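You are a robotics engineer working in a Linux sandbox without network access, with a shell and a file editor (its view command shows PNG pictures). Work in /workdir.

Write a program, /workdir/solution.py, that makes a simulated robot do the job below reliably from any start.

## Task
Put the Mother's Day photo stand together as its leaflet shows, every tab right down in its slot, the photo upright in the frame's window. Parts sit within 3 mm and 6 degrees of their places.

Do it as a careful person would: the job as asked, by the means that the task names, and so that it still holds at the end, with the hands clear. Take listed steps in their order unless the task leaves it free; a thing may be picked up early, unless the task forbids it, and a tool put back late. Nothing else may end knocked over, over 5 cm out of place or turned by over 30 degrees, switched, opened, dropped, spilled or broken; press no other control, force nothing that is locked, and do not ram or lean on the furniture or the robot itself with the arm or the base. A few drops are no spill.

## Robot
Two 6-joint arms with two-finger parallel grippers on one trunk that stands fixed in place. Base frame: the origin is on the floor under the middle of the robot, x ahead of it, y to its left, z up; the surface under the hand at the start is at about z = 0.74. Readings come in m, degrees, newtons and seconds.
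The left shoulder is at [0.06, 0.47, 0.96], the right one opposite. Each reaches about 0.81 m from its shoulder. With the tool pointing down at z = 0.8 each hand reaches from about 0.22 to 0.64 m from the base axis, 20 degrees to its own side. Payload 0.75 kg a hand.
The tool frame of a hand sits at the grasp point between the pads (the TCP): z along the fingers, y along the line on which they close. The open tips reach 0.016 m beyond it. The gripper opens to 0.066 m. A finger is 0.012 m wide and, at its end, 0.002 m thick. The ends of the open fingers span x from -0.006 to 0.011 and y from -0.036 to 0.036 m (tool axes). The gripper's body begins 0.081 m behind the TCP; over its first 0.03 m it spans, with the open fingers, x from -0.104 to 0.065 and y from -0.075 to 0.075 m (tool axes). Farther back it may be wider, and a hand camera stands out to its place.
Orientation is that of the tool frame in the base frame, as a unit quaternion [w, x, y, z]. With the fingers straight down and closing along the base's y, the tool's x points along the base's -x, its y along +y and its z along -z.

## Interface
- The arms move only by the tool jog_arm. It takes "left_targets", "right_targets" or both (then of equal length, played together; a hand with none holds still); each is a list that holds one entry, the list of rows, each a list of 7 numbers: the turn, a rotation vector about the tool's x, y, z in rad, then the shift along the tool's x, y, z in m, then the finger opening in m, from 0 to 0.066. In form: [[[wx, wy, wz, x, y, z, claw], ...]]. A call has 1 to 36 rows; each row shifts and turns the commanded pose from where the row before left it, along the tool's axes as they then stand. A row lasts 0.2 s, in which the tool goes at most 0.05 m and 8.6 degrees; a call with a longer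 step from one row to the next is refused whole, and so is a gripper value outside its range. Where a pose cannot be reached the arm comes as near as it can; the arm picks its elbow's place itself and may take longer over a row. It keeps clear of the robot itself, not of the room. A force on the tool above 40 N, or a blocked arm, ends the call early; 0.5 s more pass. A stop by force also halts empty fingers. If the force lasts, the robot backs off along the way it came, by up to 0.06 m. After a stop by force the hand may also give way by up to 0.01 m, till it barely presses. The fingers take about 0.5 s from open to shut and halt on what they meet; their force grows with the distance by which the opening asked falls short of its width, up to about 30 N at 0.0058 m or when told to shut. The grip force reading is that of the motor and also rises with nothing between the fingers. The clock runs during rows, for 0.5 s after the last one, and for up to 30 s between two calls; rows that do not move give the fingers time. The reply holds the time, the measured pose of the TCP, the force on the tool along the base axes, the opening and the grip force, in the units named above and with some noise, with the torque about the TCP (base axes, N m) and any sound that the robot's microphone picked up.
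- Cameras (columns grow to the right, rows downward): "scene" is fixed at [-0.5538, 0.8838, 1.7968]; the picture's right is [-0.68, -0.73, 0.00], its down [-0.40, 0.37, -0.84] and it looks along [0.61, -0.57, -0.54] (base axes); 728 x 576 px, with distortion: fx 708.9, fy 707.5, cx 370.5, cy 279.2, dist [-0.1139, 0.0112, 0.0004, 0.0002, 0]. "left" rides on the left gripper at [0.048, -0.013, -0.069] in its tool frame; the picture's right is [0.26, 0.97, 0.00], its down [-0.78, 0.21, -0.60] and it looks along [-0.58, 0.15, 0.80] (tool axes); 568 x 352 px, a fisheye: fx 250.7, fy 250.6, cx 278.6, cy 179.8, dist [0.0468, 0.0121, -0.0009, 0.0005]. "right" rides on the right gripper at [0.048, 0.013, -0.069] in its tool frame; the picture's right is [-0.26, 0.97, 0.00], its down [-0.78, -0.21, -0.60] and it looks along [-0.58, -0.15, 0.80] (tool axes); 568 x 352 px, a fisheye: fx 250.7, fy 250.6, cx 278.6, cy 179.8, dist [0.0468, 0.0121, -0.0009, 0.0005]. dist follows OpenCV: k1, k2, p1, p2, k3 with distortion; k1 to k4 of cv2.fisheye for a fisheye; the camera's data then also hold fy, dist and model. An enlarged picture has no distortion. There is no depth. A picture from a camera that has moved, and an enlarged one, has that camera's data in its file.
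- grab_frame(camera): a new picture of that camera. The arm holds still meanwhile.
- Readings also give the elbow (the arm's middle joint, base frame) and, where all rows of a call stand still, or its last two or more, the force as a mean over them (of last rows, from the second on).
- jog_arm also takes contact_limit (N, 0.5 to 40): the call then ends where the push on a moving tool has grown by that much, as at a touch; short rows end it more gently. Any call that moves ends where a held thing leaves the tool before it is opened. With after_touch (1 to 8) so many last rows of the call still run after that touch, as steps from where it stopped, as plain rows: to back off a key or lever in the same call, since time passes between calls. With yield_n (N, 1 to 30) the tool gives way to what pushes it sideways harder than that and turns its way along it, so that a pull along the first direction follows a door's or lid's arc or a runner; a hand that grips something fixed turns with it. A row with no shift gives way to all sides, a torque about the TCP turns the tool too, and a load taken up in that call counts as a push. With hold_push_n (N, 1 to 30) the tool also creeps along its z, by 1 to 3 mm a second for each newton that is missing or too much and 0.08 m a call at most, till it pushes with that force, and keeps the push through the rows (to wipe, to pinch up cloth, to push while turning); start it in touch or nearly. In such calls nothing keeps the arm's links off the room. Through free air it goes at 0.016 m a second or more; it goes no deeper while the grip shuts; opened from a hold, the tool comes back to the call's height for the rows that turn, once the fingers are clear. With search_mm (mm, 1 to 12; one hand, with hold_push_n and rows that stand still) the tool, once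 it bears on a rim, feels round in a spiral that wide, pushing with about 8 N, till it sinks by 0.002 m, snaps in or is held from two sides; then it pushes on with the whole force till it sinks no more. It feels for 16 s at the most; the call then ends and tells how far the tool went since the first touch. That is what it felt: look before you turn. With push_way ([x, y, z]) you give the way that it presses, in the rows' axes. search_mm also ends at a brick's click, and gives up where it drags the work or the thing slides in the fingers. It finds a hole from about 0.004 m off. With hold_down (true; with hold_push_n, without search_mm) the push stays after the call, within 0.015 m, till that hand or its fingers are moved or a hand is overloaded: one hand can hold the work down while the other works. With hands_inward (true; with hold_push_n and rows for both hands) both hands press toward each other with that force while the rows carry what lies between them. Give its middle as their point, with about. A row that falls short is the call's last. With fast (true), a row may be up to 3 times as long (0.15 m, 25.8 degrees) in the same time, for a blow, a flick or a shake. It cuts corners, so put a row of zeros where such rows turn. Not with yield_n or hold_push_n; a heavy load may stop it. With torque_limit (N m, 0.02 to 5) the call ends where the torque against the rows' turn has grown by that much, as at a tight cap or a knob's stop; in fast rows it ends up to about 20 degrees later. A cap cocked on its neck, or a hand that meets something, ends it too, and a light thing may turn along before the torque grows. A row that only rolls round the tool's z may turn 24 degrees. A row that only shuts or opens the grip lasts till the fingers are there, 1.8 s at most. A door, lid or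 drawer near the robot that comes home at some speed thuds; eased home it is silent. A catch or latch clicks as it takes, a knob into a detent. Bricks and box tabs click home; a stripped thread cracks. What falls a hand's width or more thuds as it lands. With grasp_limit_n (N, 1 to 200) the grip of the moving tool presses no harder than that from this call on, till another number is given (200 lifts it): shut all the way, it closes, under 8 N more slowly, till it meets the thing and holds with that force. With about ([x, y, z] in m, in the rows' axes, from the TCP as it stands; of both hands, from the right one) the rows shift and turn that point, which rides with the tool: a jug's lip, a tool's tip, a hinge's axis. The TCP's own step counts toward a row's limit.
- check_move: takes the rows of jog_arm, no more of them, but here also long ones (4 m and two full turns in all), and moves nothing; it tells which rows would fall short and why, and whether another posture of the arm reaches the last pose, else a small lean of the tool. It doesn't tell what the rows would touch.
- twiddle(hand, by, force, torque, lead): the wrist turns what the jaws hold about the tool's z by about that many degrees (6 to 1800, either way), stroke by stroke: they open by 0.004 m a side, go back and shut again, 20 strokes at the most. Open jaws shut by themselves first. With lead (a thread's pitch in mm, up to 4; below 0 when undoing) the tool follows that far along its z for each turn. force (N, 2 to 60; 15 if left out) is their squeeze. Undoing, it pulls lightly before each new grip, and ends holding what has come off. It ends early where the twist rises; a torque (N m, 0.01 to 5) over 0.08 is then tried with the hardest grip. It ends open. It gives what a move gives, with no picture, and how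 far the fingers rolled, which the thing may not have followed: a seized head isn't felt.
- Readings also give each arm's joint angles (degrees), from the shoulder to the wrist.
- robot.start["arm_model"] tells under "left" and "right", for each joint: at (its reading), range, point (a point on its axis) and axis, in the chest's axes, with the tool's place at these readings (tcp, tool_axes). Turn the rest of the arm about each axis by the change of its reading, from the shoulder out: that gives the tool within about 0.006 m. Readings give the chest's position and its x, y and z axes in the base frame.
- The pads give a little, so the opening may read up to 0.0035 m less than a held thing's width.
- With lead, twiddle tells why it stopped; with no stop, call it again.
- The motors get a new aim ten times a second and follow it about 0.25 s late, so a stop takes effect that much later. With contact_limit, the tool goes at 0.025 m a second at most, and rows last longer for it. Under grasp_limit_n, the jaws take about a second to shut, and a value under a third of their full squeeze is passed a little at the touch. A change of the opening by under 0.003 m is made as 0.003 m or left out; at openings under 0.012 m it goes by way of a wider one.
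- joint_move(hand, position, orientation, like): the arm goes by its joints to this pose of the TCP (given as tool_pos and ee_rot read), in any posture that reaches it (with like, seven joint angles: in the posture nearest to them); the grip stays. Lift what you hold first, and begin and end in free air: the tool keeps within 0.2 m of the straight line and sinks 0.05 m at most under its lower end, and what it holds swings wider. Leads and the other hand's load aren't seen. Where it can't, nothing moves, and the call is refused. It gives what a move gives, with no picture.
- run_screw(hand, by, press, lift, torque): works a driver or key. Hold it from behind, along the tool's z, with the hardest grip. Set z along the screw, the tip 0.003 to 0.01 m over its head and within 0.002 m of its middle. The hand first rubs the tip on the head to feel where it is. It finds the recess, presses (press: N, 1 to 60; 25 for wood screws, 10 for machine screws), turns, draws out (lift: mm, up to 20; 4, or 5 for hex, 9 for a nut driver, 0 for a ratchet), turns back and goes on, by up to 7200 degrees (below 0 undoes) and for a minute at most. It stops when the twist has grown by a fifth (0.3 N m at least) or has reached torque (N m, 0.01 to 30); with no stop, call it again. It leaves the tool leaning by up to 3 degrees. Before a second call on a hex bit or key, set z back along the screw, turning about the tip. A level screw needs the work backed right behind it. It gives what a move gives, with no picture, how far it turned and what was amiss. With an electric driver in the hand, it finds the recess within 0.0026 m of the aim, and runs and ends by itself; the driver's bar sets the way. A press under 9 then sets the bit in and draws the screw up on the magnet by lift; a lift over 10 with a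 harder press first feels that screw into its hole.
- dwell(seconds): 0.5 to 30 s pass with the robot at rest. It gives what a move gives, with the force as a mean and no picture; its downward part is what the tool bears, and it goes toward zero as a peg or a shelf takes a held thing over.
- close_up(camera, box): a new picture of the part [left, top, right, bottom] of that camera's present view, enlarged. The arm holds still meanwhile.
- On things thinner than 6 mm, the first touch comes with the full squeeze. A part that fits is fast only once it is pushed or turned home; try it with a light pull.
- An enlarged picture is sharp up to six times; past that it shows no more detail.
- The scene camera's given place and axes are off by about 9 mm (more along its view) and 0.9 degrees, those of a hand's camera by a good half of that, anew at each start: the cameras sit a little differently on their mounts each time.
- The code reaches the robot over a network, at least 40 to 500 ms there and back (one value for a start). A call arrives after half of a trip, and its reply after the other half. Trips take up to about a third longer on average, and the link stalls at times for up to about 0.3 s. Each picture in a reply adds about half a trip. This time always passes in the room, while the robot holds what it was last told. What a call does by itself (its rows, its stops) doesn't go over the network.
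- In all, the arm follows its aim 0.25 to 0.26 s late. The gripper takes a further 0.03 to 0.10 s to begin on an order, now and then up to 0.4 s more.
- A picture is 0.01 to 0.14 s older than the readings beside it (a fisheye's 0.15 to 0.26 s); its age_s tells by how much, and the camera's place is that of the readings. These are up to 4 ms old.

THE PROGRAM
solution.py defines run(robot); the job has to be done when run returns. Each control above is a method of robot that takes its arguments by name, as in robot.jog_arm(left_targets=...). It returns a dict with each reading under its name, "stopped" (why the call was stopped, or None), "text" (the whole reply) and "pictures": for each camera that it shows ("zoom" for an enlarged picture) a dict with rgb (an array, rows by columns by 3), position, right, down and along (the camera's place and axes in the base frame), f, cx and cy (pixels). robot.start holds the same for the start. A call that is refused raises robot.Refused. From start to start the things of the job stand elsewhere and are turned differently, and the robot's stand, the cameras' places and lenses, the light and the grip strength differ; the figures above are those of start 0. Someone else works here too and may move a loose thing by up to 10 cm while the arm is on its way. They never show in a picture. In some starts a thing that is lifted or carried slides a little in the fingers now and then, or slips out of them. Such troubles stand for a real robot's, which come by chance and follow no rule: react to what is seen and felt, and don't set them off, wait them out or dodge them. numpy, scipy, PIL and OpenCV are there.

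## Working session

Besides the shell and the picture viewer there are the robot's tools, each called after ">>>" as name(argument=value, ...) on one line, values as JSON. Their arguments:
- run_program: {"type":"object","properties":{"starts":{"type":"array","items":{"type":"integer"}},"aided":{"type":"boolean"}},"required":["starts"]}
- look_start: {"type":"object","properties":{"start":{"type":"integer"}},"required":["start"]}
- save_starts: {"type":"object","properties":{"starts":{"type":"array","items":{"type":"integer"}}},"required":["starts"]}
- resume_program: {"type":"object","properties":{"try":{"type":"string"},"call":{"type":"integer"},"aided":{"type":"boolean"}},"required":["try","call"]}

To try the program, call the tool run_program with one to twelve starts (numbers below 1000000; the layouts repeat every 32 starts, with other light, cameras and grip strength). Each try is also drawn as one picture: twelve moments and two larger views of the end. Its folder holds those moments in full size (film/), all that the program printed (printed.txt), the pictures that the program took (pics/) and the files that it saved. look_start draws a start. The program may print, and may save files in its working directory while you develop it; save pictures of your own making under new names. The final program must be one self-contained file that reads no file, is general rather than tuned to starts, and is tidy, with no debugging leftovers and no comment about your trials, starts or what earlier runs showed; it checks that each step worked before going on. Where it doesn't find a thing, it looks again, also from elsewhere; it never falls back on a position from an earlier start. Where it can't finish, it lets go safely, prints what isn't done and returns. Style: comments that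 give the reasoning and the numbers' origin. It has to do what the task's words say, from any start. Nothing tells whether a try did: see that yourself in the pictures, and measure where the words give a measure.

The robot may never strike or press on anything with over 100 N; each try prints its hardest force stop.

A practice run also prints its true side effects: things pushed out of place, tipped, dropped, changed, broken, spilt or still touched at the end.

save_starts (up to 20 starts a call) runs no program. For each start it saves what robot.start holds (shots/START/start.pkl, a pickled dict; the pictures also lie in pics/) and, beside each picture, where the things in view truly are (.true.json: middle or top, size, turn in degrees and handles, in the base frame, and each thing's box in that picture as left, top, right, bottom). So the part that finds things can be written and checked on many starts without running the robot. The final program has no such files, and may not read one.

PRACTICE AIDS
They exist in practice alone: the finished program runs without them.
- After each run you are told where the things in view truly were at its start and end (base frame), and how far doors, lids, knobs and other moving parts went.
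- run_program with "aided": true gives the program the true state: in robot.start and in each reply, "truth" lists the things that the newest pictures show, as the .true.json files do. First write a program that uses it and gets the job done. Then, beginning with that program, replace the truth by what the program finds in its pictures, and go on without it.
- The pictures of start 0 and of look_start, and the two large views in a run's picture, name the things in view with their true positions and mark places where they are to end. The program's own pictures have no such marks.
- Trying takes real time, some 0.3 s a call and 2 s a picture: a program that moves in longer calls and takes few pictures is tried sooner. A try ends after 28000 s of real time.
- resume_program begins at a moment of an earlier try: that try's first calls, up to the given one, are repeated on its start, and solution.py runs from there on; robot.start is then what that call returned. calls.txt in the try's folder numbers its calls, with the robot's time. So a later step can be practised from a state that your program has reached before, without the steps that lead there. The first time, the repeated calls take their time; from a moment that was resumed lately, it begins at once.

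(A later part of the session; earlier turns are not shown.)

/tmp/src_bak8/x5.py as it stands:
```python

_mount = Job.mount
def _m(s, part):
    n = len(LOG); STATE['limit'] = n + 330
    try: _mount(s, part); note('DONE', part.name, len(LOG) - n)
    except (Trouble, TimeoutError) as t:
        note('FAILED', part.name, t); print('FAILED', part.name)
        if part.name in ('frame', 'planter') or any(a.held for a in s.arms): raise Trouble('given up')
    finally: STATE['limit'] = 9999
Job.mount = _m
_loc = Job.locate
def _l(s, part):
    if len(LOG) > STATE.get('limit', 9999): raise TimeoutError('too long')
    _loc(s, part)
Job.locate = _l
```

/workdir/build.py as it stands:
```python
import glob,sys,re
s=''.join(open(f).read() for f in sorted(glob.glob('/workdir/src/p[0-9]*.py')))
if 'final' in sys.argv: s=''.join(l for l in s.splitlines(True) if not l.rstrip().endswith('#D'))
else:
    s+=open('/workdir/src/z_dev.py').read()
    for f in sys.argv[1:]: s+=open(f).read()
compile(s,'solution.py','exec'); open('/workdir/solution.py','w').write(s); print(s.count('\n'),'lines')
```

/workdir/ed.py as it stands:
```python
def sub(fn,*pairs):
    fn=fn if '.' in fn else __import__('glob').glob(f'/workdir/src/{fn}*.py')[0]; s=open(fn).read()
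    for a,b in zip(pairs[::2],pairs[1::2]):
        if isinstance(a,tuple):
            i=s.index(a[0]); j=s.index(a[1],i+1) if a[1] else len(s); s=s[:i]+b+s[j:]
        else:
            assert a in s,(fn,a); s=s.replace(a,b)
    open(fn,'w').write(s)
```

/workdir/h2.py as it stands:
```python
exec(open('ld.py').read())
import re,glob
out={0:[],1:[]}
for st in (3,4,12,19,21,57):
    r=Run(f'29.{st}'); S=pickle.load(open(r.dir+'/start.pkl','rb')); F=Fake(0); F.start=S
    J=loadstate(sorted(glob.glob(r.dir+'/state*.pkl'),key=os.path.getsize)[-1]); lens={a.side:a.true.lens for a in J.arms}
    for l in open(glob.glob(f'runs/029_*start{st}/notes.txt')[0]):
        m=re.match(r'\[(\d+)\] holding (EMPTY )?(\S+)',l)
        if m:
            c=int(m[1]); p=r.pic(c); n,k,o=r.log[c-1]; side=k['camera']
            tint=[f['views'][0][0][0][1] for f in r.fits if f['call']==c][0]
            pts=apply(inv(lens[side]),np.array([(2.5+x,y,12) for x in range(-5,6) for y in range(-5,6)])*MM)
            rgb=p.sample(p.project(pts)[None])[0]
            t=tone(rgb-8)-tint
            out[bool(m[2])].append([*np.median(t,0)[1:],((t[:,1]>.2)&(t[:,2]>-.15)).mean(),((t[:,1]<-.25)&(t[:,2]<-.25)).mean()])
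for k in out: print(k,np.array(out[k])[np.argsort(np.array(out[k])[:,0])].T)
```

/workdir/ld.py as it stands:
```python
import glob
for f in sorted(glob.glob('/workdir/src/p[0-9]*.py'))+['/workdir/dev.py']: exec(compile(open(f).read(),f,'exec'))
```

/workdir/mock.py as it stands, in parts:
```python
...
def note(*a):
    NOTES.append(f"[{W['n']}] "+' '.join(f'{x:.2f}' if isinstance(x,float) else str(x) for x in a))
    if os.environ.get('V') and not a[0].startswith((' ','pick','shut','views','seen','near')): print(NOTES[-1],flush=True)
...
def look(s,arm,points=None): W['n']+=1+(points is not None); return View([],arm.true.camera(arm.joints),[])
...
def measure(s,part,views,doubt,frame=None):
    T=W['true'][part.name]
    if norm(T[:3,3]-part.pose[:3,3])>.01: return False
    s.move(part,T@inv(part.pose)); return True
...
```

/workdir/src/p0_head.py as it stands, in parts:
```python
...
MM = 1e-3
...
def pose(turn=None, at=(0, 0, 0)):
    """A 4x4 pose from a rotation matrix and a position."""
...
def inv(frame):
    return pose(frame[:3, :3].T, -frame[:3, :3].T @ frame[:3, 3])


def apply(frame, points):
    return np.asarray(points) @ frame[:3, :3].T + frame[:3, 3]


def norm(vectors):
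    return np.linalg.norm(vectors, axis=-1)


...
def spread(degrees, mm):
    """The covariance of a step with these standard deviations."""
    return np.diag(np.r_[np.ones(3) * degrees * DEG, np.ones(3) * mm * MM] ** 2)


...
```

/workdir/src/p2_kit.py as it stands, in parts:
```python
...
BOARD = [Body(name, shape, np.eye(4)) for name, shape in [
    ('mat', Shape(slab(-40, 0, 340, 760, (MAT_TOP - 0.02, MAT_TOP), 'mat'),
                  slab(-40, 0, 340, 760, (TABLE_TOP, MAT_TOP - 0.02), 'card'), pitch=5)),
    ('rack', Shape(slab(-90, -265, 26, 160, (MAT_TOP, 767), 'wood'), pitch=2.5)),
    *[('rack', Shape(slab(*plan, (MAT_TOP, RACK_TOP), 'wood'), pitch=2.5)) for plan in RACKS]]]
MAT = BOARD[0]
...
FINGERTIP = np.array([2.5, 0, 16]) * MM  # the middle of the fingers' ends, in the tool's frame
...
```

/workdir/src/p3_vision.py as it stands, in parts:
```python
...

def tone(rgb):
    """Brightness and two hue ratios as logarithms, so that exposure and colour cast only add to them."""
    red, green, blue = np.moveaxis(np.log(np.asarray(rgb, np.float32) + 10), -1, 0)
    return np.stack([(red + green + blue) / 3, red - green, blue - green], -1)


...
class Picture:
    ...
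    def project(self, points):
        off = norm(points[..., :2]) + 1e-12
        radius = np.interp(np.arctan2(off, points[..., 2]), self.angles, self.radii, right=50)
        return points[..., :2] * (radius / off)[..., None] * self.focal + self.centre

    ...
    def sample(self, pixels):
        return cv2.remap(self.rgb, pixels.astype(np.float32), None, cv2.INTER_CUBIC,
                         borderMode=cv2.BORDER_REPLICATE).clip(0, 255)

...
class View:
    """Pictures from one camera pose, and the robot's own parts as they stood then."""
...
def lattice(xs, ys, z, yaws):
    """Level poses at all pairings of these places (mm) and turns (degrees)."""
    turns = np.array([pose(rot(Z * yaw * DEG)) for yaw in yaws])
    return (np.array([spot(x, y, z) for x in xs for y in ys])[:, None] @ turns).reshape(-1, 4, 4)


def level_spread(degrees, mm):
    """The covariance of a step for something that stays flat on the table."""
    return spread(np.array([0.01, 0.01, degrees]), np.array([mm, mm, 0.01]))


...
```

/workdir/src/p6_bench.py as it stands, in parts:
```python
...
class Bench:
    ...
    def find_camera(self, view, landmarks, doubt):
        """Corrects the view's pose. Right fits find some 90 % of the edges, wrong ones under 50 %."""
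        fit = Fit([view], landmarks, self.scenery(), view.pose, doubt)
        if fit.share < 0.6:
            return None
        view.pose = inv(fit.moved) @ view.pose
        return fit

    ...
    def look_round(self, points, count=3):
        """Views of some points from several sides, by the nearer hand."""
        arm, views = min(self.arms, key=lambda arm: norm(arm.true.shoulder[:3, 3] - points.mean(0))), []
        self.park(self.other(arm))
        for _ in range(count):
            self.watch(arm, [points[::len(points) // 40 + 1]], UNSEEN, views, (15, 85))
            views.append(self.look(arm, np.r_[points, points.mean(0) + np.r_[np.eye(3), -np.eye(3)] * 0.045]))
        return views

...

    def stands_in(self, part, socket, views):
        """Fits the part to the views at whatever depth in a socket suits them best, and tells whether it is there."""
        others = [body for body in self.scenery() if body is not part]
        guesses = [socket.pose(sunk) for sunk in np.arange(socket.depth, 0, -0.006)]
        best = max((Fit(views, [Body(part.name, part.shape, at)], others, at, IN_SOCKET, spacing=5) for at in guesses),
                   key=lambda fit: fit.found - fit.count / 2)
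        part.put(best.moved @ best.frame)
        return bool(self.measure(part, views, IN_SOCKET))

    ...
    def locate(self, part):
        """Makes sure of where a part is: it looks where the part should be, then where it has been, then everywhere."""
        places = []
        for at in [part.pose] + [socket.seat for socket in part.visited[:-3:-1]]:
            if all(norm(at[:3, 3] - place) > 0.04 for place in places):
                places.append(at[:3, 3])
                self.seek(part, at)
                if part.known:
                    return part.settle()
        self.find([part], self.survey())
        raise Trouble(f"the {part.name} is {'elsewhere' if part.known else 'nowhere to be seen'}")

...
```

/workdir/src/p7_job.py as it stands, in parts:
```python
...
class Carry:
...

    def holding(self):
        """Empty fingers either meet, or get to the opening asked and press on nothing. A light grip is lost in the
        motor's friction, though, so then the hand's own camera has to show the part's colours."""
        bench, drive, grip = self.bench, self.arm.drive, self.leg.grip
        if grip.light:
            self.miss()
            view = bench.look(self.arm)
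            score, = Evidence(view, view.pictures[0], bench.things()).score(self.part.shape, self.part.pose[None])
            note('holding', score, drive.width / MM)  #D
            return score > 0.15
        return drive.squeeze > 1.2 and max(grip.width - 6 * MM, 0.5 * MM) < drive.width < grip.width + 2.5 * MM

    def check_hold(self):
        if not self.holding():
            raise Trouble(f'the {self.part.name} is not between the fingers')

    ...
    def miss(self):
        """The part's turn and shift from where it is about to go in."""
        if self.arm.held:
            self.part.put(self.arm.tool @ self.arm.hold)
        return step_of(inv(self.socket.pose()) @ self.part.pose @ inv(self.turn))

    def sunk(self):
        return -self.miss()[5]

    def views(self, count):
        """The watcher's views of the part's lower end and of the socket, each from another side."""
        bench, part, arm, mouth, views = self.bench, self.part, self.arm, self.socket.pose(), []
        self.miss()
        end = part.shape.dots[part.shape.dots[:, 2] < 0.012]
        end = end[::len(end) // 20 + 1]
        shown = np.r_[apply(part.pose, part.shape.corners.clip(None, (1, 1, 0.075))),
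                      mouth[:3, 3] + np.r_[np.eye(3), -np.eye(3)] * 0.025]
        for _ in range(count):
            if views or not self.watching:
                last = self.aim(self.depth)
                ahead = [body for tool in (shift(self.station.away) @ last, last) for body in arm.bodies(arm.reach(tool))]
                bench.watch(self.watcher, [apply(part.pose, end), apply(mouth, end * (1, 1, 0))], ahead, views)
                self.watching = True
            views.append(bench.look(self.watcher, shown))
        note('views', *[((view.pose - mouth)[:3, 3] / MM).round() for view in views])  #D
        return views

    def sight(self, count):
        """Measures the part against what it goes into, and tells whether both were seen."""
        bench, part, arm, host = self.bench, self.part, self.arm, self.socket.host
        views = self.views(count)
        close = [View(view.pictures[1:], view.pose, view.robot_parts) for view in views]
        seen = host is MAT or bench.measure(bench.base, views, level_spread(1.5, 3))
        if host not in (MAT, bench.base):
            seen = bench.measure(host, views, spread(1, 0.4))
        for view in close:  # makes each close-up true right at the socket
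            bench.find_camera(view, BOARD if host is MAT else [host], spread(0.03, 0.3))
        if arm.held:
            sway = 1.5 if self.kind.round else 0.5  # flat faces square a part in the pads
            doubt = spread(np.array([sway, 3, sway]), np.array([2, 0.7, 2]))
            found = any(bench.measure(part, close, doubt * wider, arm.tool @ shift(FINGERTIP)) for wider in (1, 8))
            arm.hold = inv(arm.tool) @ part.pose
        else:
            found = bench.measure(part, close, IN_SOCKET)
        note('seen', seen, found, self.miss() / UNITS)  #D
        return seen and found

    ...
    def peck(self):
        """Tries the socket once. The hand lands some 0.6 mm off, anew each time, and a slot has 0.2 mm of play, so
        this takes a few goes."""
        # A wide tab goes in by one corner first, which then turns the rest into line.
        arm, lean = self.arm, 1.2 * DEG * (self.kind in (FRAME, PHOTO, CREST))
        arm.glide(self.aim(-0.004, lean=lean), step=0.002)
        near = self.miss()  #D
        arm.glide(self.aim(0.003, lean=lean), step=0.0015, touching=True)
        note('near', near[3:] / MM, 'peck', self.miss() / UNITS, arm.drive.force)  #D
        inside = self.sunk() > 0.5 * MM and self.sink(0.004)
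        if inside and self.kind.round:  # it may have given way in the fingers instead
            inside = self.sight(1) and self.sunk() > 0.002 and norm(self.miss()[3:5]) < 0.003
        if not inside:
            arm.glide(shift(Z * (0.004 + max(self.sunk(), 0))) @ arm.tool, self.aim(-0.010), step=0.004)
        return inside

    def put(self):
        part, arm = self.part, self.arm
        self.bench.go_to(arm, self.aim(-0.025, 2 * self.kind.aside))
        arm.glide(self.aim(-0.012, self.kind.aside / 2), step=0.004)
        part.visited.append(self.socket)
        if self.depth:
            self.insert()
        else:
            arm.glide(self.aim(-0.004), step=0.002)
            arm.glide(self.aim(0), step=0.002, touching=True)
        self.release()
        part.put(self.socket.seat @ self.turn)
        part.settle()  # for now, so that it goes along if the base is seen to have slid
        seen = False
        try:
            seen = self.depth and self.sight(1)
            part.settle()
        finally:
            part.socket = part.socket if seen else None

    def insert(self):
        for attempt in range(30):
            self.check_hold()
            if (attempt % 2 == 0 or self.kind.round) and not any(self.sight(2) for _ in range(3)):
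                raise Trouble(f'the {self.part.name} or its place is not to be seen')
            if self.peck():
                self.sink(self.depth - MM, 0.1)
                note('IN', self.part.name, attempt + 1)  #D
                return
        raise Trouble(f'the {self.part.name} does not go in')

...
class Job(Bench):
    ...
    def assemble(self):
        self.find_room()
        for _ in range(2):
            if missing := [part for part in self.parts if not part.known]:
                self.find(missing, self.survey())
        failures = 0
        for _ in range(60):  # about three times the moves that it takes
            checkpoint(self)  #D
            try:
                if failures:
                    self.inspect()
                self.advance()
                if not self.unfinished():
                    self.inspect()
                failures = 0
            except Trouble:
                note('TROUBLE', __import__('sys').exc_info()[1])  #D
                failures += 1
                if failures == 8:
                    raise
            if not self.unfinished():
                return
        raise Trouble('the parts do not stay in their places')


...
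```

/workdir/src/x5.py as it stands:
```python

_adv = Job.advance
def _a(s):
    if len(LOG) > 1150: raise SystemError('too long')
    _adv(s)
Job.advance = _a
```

```bash
cd /workdir && cp -r src /tmp/src_bak9
python3 - <<'E'
from ed import sub
sub('p7',
("    def holding(self):", "    def check_hold(self):"),
'''    def holding(self):
        """Empty fingers either meet, or get to the opening asked and press on nothing. A light grip is lost in the
        motor's friction, though, so then the hand's own camera has to tell."""
        drive, grip = self.arm.drive, self.leg.grip
        if grip.light:
            return self.bench.sees_rose(self.arm)
        return drive.squeeze > 1.2 and max(grip.width - 6 * MM, 0.5 * MM) < drive.width < grip.width + 2.5 * MM

''',
'''    def views(self, count):
        """The watcher's views of the part's lower end and of the socket, each from another side."""''',
'''    def views(self):
        """The watcher's views of the part's lower end and of the socket, from two sides."""''',
"        for _ in range(count):\n            if views or", "        for _ in range(2):\n            if views or",
("    def sight(self, count):", "        if arm.held:\n            sway"),
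'''    def sight(self):
        """Measures the part against what it goes into, and tells whether both were seen."""
        bench, part, arm, host = self.bench, self.part, self.arm, self.socket.host
        views, landmarks = self.views(), BOARD if host is MAT else [host]
        if host is not MAT:
            bench.measure(bench.base, views, level_spread(1.5, 3))
        if host not in (MAT, bench.base):
            bench.measure(host, views, spread(1, 0.4))
        # A low view shows little of the board and may be some mm off, so each is made true right at the socket.
        seen = all([bench.find_camera(view, landmarks, spread(0.03, 2)) for view in views])
        close = [View(view.pictures[1:], view.pose, view.robot_parts) for view in views]
        for view in close:
            bench.find_camera(view, landmarks, spread(0.03, 0.3))
''',
'''        if inside and self.kind.round:  # it may have given way in the fingers instead
            inside = self.sight(1) and self.sunk() > 0.002 and norm(self.miss()[3:5]) < 0.003
''',
'''        if inside and self.kind.round:
            # It may have given way in the fingers instead. A stem that stands on the rim is 1.2 mm off or more.
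            inside = self.sight() and self.sunk() > 0.002 and norm(
                apply(self.part.pose, Z * self.sunk()) - self.socket.pose()[:3, 3]) < 0.9 * MM
            note('check', inside, (apply(self.part.pose, Z * self.sunk()) - self.socket.pose()[:3, 3]) / MM)  #D
''',
"self.depth and self.sight(1)", "self.depth and self.sight()",
"any(self.sight(2) for", "any(self.sight() for")
sub('p6',
"        if fit.share < 0.6:\n            return None\n        view.pose", "        if fit.share < 0.55:\n            return None\n        view.pose",
"    def stands_in(self",
'''    def sees_rose(self, arm):
        """Whether a hand's camera shows petals or a calyx between the fingertips. They may be in deep shade, so only
        the hue counts. Wood is reddish too, but has less blue in it."""
        picture = self.look(arm).pictures[0]
        patch = FINGERTIP + lattice(range(-5, 6), range(-5, 6), -4, [0])[:, :3, 3]
        rgb = picture.sample(picture.project(apply(inv(arm.true.lens), patch))[None])[0]
        _, red, blue = (tone(rgb, floor=2) - picture.tint).T
        note('holding', np.mean((red > 0.3) & (blue > -0.25) | (red < -0.3) & (blue < -0.3)), arm.drive.width / MM)  #D
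        return np.mean((red > 0.3) & (blue > -0.25) | (red < -0.3) & (blue < -0.3)) > 0.35

    def stands_in(self''',
"for at in [part.pose] + [socket", "for at in [part.pose] * part.known + [socket")
sub('p3', '''def tone(rgb):
    """Brightness and two hue ratios as logarithms, so that exposure and colour cast only add to them."""
    red, green, blue = np.moveaxis(np.log(np.asarray(rgb, np.float32) + 10), -1, 0)''',
'''def tone(rgb, floor=10):
    """Brightness and two hue ratios as logarithms, so that exposure and colour cast only add to them. The floor
    keeps the grain of dark pixels from swinging them."""
    red, green, blue = np.moveaxis(np.log(np.asarray(rgb, np.float32) + floor), -1, 0)''')
E
sed -i 's/((t\[:,1\]>.2)&(t\[:,2\]>-.15)).mean(),((t\[:,1\]<-.25)&(t\[:,2\]<-.25)).mean()/((t[:,1]>.3)\&(t[:,2]>-.25)|(t[:,1]<-.3)\&(t[:,2]<-.3)).mean()/; s/^for k in out.*/for k in out: print(k,np.sort(np.array(out[k])[:,2]))/' h2.py; python3 h2.py; cat mock.py; cat src/p5_plan.py
```

```text
0 [0.71 0.79 0.81 0.81 0.82 0.83 0.83 0.88 0.89 0.9  0.9  0.91 0.92 0.93 0.94 0.95 0.95 0.96 0.96 0.97 0.98 0.98 0.98 0.98 0.98 0.99 0.99 0.99 0.99 1.   1.   1.   1.
 1.   1.   1.   1.   1.   1.   1.   1.   1.   1.   1.   1.   1.   1.   1.   1.   1.   1.   1.   1.  ]
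1 [0.   0.   0.   0.   0.   0.   0.   0.   0.   0.   0.   0.   0.   0.   0.   0.   0.   0.   0.02 0.02 0.07 0.18 0.37 0.45]
"""python3 mock.py STARTS : the job's logic with perfect motion and sight. V=1 prints notes; J=mm jitters loose parts"""
exec(open('ld.py').read())
import sys,traceback
NOTES=[]; W={}
def note(*a):
    NOTES.append(f"[{W['n']}] "+' '.join(f'{x:.2f}' if isinstance(x,float) else str(x) for x in a))
    if os.environ.get('V') and not a[0].startswith((' ','pick','shut','views','seen','near')): print(NOTES[-1],flush=True)
def checkpoint(job): pass
def follow(s,path,scatter):
    W['n']+=1+len(path)//36; s.joints=np.array(path[-1]); s.reply={'text':'','stopped':None}
    assert np.isfinite(path).all()
    arm=W['job'].arms[s.side=='right']; h=W['held'].get(s.side)
    if h:
        W['true'][h[0]]=arm.tool@h[1]
        if W.get('fault'): W['fault'](s,arm,h)
Drive.follow=follow
def set_fingers(s,opening,rows=4):
    W['n']+=1; s.opening=s.width=min(opening,.066); s.squeeze=0; s.reply={'text':'','stopped':None}; c=W.get('carry'); arm=W['job'].arms[s.side=='right']
    if c and opening==c.leg.grip.shut:
        s.width=c.leg.grip.width-MM; s.squeeze=10; W['held'][s.side]=(c.part.name,inv(arm.tool)@W['true'][c.part.name])
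    elif W['held'].pop(s.side,None) and c.part.name!='base': W['true'][c.part.name]=c.socket.seat@c.turn
Drive.set_fingers=set_fingers
Drive.pinch=set_fingers
_ho=Carry.holding
Carry.holding=lambda s:(s.arm.side in W['held']) if s.leg.grip.light else _ho(s)
def stands_in(s,part,socket,views):
    T=W['true'][part.name]; part.put(socket.seat)
    if norm(T[:2,3]-socket.seat[:2,3])<.003 and T[2,2]>.99: part.put(T); return True
Bench.stands_in=stands_in
_ci=Carry.__init__
def ci(s,*a): _ci(s,*a); W['carry']=s
Carry.__init__=ci
def find_room(s):
    s.place_robot(shift(W['O'])); s.room+=leaflets(W['start']); W['job']=s
    for a in s.arms: a.true.cover=a.true.cover*1e-4
Bench.find_room=find_room
def look(s,arm,points=None): W['n']+=1+(points is not None); return View([],arm.true.camera(arm.joints),[])
Bench.look=look
Bench.find_camera=lambda *a:None
def measure(s,part,views,doubt,frame=None):
    T=W['true'][part.name]
    if norm(T[:3,3]-part.pose[:3,3])>.01: return False
    s.move(part,T@inv(part.pose)); return True
Bench.measure=measure
def find(s,parts,views):
    for p in parts:
        if not p.known: p.put(W['true'][p.name]); p.known=True
Bench.find=find
def fw(s,p): s.look_round(apply(p.pose,np.array([(-1.3,y,14) for y in range(-4,22,2)])*MM),1); return True
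Bench.fills_window=fw
_sd=Slide.release
def sd(s): _sd(s); W['true'][s.part.name]=s.part.pose
Slide.release=sd
def play(n,fault=None,edit=None):
    NOTES.clear(); W.clear(); W.update(n=0,start=n,O=origin(n),held={},true={p.name:p.pose for p in truekit(n)},fault=fault); r=Fake(n%32); r.Refused=ZeroDivisionError; t0=time.time()
    if edit: edit(W['true'])
    out=[]; globals()['print']=(lambda *a,**k:out.append(' '.join(map(str,a)))) if not os.environ.get('V') else __builtins__.print
    try: run(r)
    except Exception: out.append(traceback.format_exc()[-700:])
    del globals()['print']
    tr=[l.split(' ',2)[2] for l in NOTES if 'TROUBLE' in l]
    print(n,W['n'],f'{time.time()-t0:.0f}s',' '.join(out).replace('The photo stand is put together.','ok').split('Not in place')[0],{t:tr.count(t) for t in tr} or '',flush=True)
if __name__=='__main__':
    for n in map(int,sys.argv[1:]): play(n)


# ---------------------------------------------------------------- planning

class Station:
    """One end of a pick and put: the part's turn there, the fingers' opening, and the shift that takes the open
    hand clear of everything."""

    def __init__(self, turn, opening, away):
        self.turn, self.opening, self.away = turn, opening, away


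class Leg:
    """One pick and put."""

    def __init__(self, arm, grip, socket, start, end):
        self.arm, self.grip, self.socket, self.start, self.end = arm, grip, socket, start, end


class Plan:
    """The cheapest way to bring a part home: directly, or by way of one or two stops at which it is gripped anew,
    since no one grip or arm serves for every pair of places.

    `costs` holds a cost for each place, turn of the part, grip and arm. At first it tells only of reach. The
    slower check for room is made just for the entries of the cheapest way, till that way holds good."""

    def __init__(self, part, stops, arms, obstacles, later=None, direct=True):
        """The obstacles may be others `later`, when the part goes home. Unless `direct`, it has to make a stop."""
        kind = part.kind
        self.kind, self.arms, self.sockets = kind, arms, [None, part.home, *stops]
        self.obstacles = [obstacles, later or obstacles] + [obstacles + (later or [])] * len(stops)
        self.places = np.array([part.pose] + [socket.pose(kind.carry) for socket in self.sockets[1:]])
        self.tools = (self.places[:, None] @ kind.turns)[:, :, None] @ np.array([grip.tool for grip in kind.grips])
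        self.costs = np.stack([self.reach_costs(arm) for arm in arms], -1)
        self.stations = {}
        # A further stop costs about as much as an awkward grip, and one in a slot twice that.
        self.tolls = np.array([0, 0] + [3 if stop.depth else 1.5 for stop in stops])
        self.direct = direct
        self.best = self.costs.min(1).reshape(len(self.places), -1)
        self.links = np.array([(self.best + row).min(1) for row in self.best])
        while True:
            self.cost, entries = self.cheapest()
            unchecked = [entry for entry in entries if entry not in self.stations]
            if not unchecked:
                break
            self.check(min(unchecked))
        self.legs = [Leg(arms[put[3]], kind.grips[put[2]], self.sockets[put[0]], self.stations[pick], self.stations[put])
                     for pick, put in zip(entries[::2], entries[1::2])]

    def reach_costs(self, arm):
        joints = arm.true.joints(np.array([self.tools, shift(Z * self.kind.rise) @ self.tools]))
        room = leeway(joints).min(0)
        outline = np.vstack([apply(body.pose, body.shape.corners) for body in hand_bodies(np.eye(4), 0.02)])
        lowest = (self.tools[..., 2, :3] @ outline.T).min(-1) + self.tools[..., 2, 3]
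        cost = (np.exp(-room.clip(0) / (5 * DEG)) + np.exp((30 * DEG - joints[0, ..., 2]) / (18 * DEG))
                + 10 * self.tools[..., 2, 1] ** 2 + np.array([grip.cost for grip in self.kind.grips]) / 2)
        return np.where((room > 0) & (lowest > TABLE_TOP * MM), cost, np.inf)

    def cheapest(self):
        first, last = self.links[0] + self.tolls, self.links[1] + self.tolls
        first[:2] = last[:2] = np.inf
        single, double = first + self.links[1], first[:, None] + self.links + last
        cost, stops = min((self.links[0, 1] if self.direct else np.inf, ()), (single.min(), (single.argmin(),)),
                          (double.min(), divmod(double.argmin(), len(first))))
        entries = []
        for ends in zip((0, *stops), (*stops, 1)) if np.isfinite(cost) else ():
            grip, arm = divmod(self.best[list(ends)].sum(0).argmin(), len(self.arms))
            entries += [(place, self.costs[place, :, grip, arm].argmin(), grip, arm) for place in ends]
        return cost, entries

    def check(self, entry):
        """Adds the cost of scant room, and chooses the opening that leaves the fingers most on both sides."""
        place, turn, grip, arm = entry
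        tool, width, obstacles = self.tools[entry[:3]], self.kind.grips[grip].width, self.obstacles[place]
        part = [Body('part', self.kind.shape, self.places[place] @ self.kind.turns[turn])]
        room, opening = -1, width
        if clearance(hand_bodies(tool, width + 3 * MM), part + obstacles, 0) >= 0:
            room, opening = max((clearance(hand_bodies(tool, opening), obstacles, (opening - width) / 2), opening)
                                for opening in np.minimum(width + np.array([4, 7, 10, 13]) * MM, WIDE_OPEN))

        def gap(by, most, bodies):
            joints = self.arms[arm].true.joints(shift(by) @ tool)
            return clearance(self.arms[arm].bodies(joints, opening), bodies, most) if leeway(joints) > 0 else -1

        for rise in np.arange(0, self.kind.rise, 0.012):
            room = gap(Z * rise, room, obstacles) if room > 0 else room
        # The open hand leaves half upward and half backward, in the plane between its fingers.
        for away in np.outer(np.arange(0.012, 0.16, 0.012), unit(Z - tool[:3, 1] * tool[2, 1] - tool[:3, 2])):
            free = gap(away, 0.012, part + obstacles) if room > 0 else room
            room = min(room, free)
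            if room <= 0 or (free >= 0.012 and norm(away) > 0.04):
                break
        self.stations[entry] = Station(self.kind.turns[turn], opening, away)
        self.costs[entry] += 2.5 * np.exp(-room / (1.5 * MM)) if room > 0 else np.inf
        self.best[place] = self.costs[place].min(0).ravel()
        self.links[place] = self.links[:, place] = (self.best + self.best[place]).min(1)


def viewpoints(arm, target, distances, heights, random, count=120):
    """Places from which the arm's camera can look at a point, each with the postures that do it. `heights` is
    the range of degrees above the level. The point is kept 24 degrees over the picture's middle, clear of the
    fingers."""
    height, round_about = random.uniform(*heights, count) * DEG, random.uniform(0, 2 * np.pi, count)
    rolls = random.uniform(0, 1, (count, 1)) + np.arange(0, 360, 20) * DEG
    angles = np.stack(np.broadcast_arrays(round_about[:, None], np.pi / 2 + height[:, None], rolls), -1)
    turns = Rotation.from_euler('ZYZ', angles.reshape(-1, 3)).as_matrix().reshape(count, -1, 3, 3)
    places = target - turns[:, 0, :, 2] * random.uniform(*distances, (count, 1))
    cameras = np.zeros(turns.shape[:2] + (4, 4)) + np.eye(4)
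    cameras[..., :3, :3], cameras[..., :3, 3] = turns @ rot(-24 * DEG * X), places[:, None]
    joints = arm.true.joints(cameras @ inv(arm.true.lens))
    usable = leeway(joints) > 4 * DEG
    return [(place, postures[good]) for place, postures, good in zip(places, joints, usable) if good.any()]


def in_sight(place, points, bodies):
    """Which of the points show from a place."""
    return cast(bodies, place, unit(points - place))[0] > norm(points - place) - 2 * MM


def stops_for(part, parts, obstacles):
    """Where a part can be left for a moment: in an empty slot that fits or, if it is loose, in the open on the mat."""
    spare = {STRUT: [('dress', 90), ('dress', -90)], LETTER_O: [('right', 0)], LETTER_M: [('right', 0)]}
    spare = [slot(parts[0], *place) for place in spare.get(part.kind, [])]
    stops = [stop for stop in spare if all(norm(other.pose[:2, 3] - stop.pose()[:2, 3]) > 0.01 for other in parts)]
    standing = [body for body in obstacles if body.high[2] > (MAT_TOP + 1) * MM]
    points = np.array(list(itertools.product(range(-160, -95, 15), range(-300, 301, 15), [MAT_TOP + 5]))) * MM
    room = np.min([body.shape.distance(apply(inv(body.pose), points)) for body in standing], 0)
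    for _ in range(3):
        index = (room.clip(0, 0.065) - np.abs(points[:, 1]) / 10).argmax()
        if not part.socket and room[index] > norm(part.shape.high - part.shape.low) / 2 + 5 * MM:
            for rest, yaw in itertools.product(part.kind.rests, range(0, 360, 360 if part.kind is HAT else 30)):
                lying = pose(rot(Z * yaw * DEG)) @ rest
                middle = apply(lying, part.kind.middle)
                stops.append(Socket(MAT, shift([*(points[index] - middle)[:2], MAT_TOP * MM]) @ lying))
        room[norm(points - points[index]) < 0.07] = -1
    return stops
```

```bash
cd /workdir && sed -i 's/(blue < -0.3)) > 0.35/(blue < -0.3)) > 0.5/' src/p6_bench.py && sed -i 's/^Bench.find_camera=lambda \*a:None/Bench.find_camera=lambda *a:True/' mock.py && export OMP_NUM_THREADS=1 && (python3 mock.py $(seq 0 2 31) > o1 & python3 mock.py $(seq 1 2 31) > o2; wait); cat o1 o2 | sort -n | tr '\n' ';'
```

```text
Still running in the background as job /tmp/bash_jobs.1000/6af5c351224c (pid 9781).
```

```bash
cd /workdir && cat /tmp/bash_jobs.1000/6af5c351224c/stdout; python3 build.py src/x5.py
```

```text
0 625 55s ok ;1 597 34s ok ;2 602 50s ok ;3 600 39s ok ;4 658 45s ok ;5 657 69s ok ;6 628 48s ok ;7 562 33s ok ;8 589 30s ok ;9 658 52s ok ;10 621 55s ok ;11 629 29s ok ;12 562 53s ok ;13 655 36s ok ;14 570 38s ok ;15 707 126s ok {'no grip was found that brings the tall rose to its place': 4};16 688 83s ok {'the right arm has no free way': 1};17 565 38s ok ;18 632 81s ok ;19 587 46s ok ;20 567 37s ok ;21 619 44s ok ;22 585 70s ok ;23 654 88s ok ;24 592 46s ok ;25 595 44s ok ;26 594 41s ok ;27 653 99s ok ;28 590 56s ok ;29 692 54s ok ;30 564 41s ok ;31 657 68s ok ;2148 lines
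```

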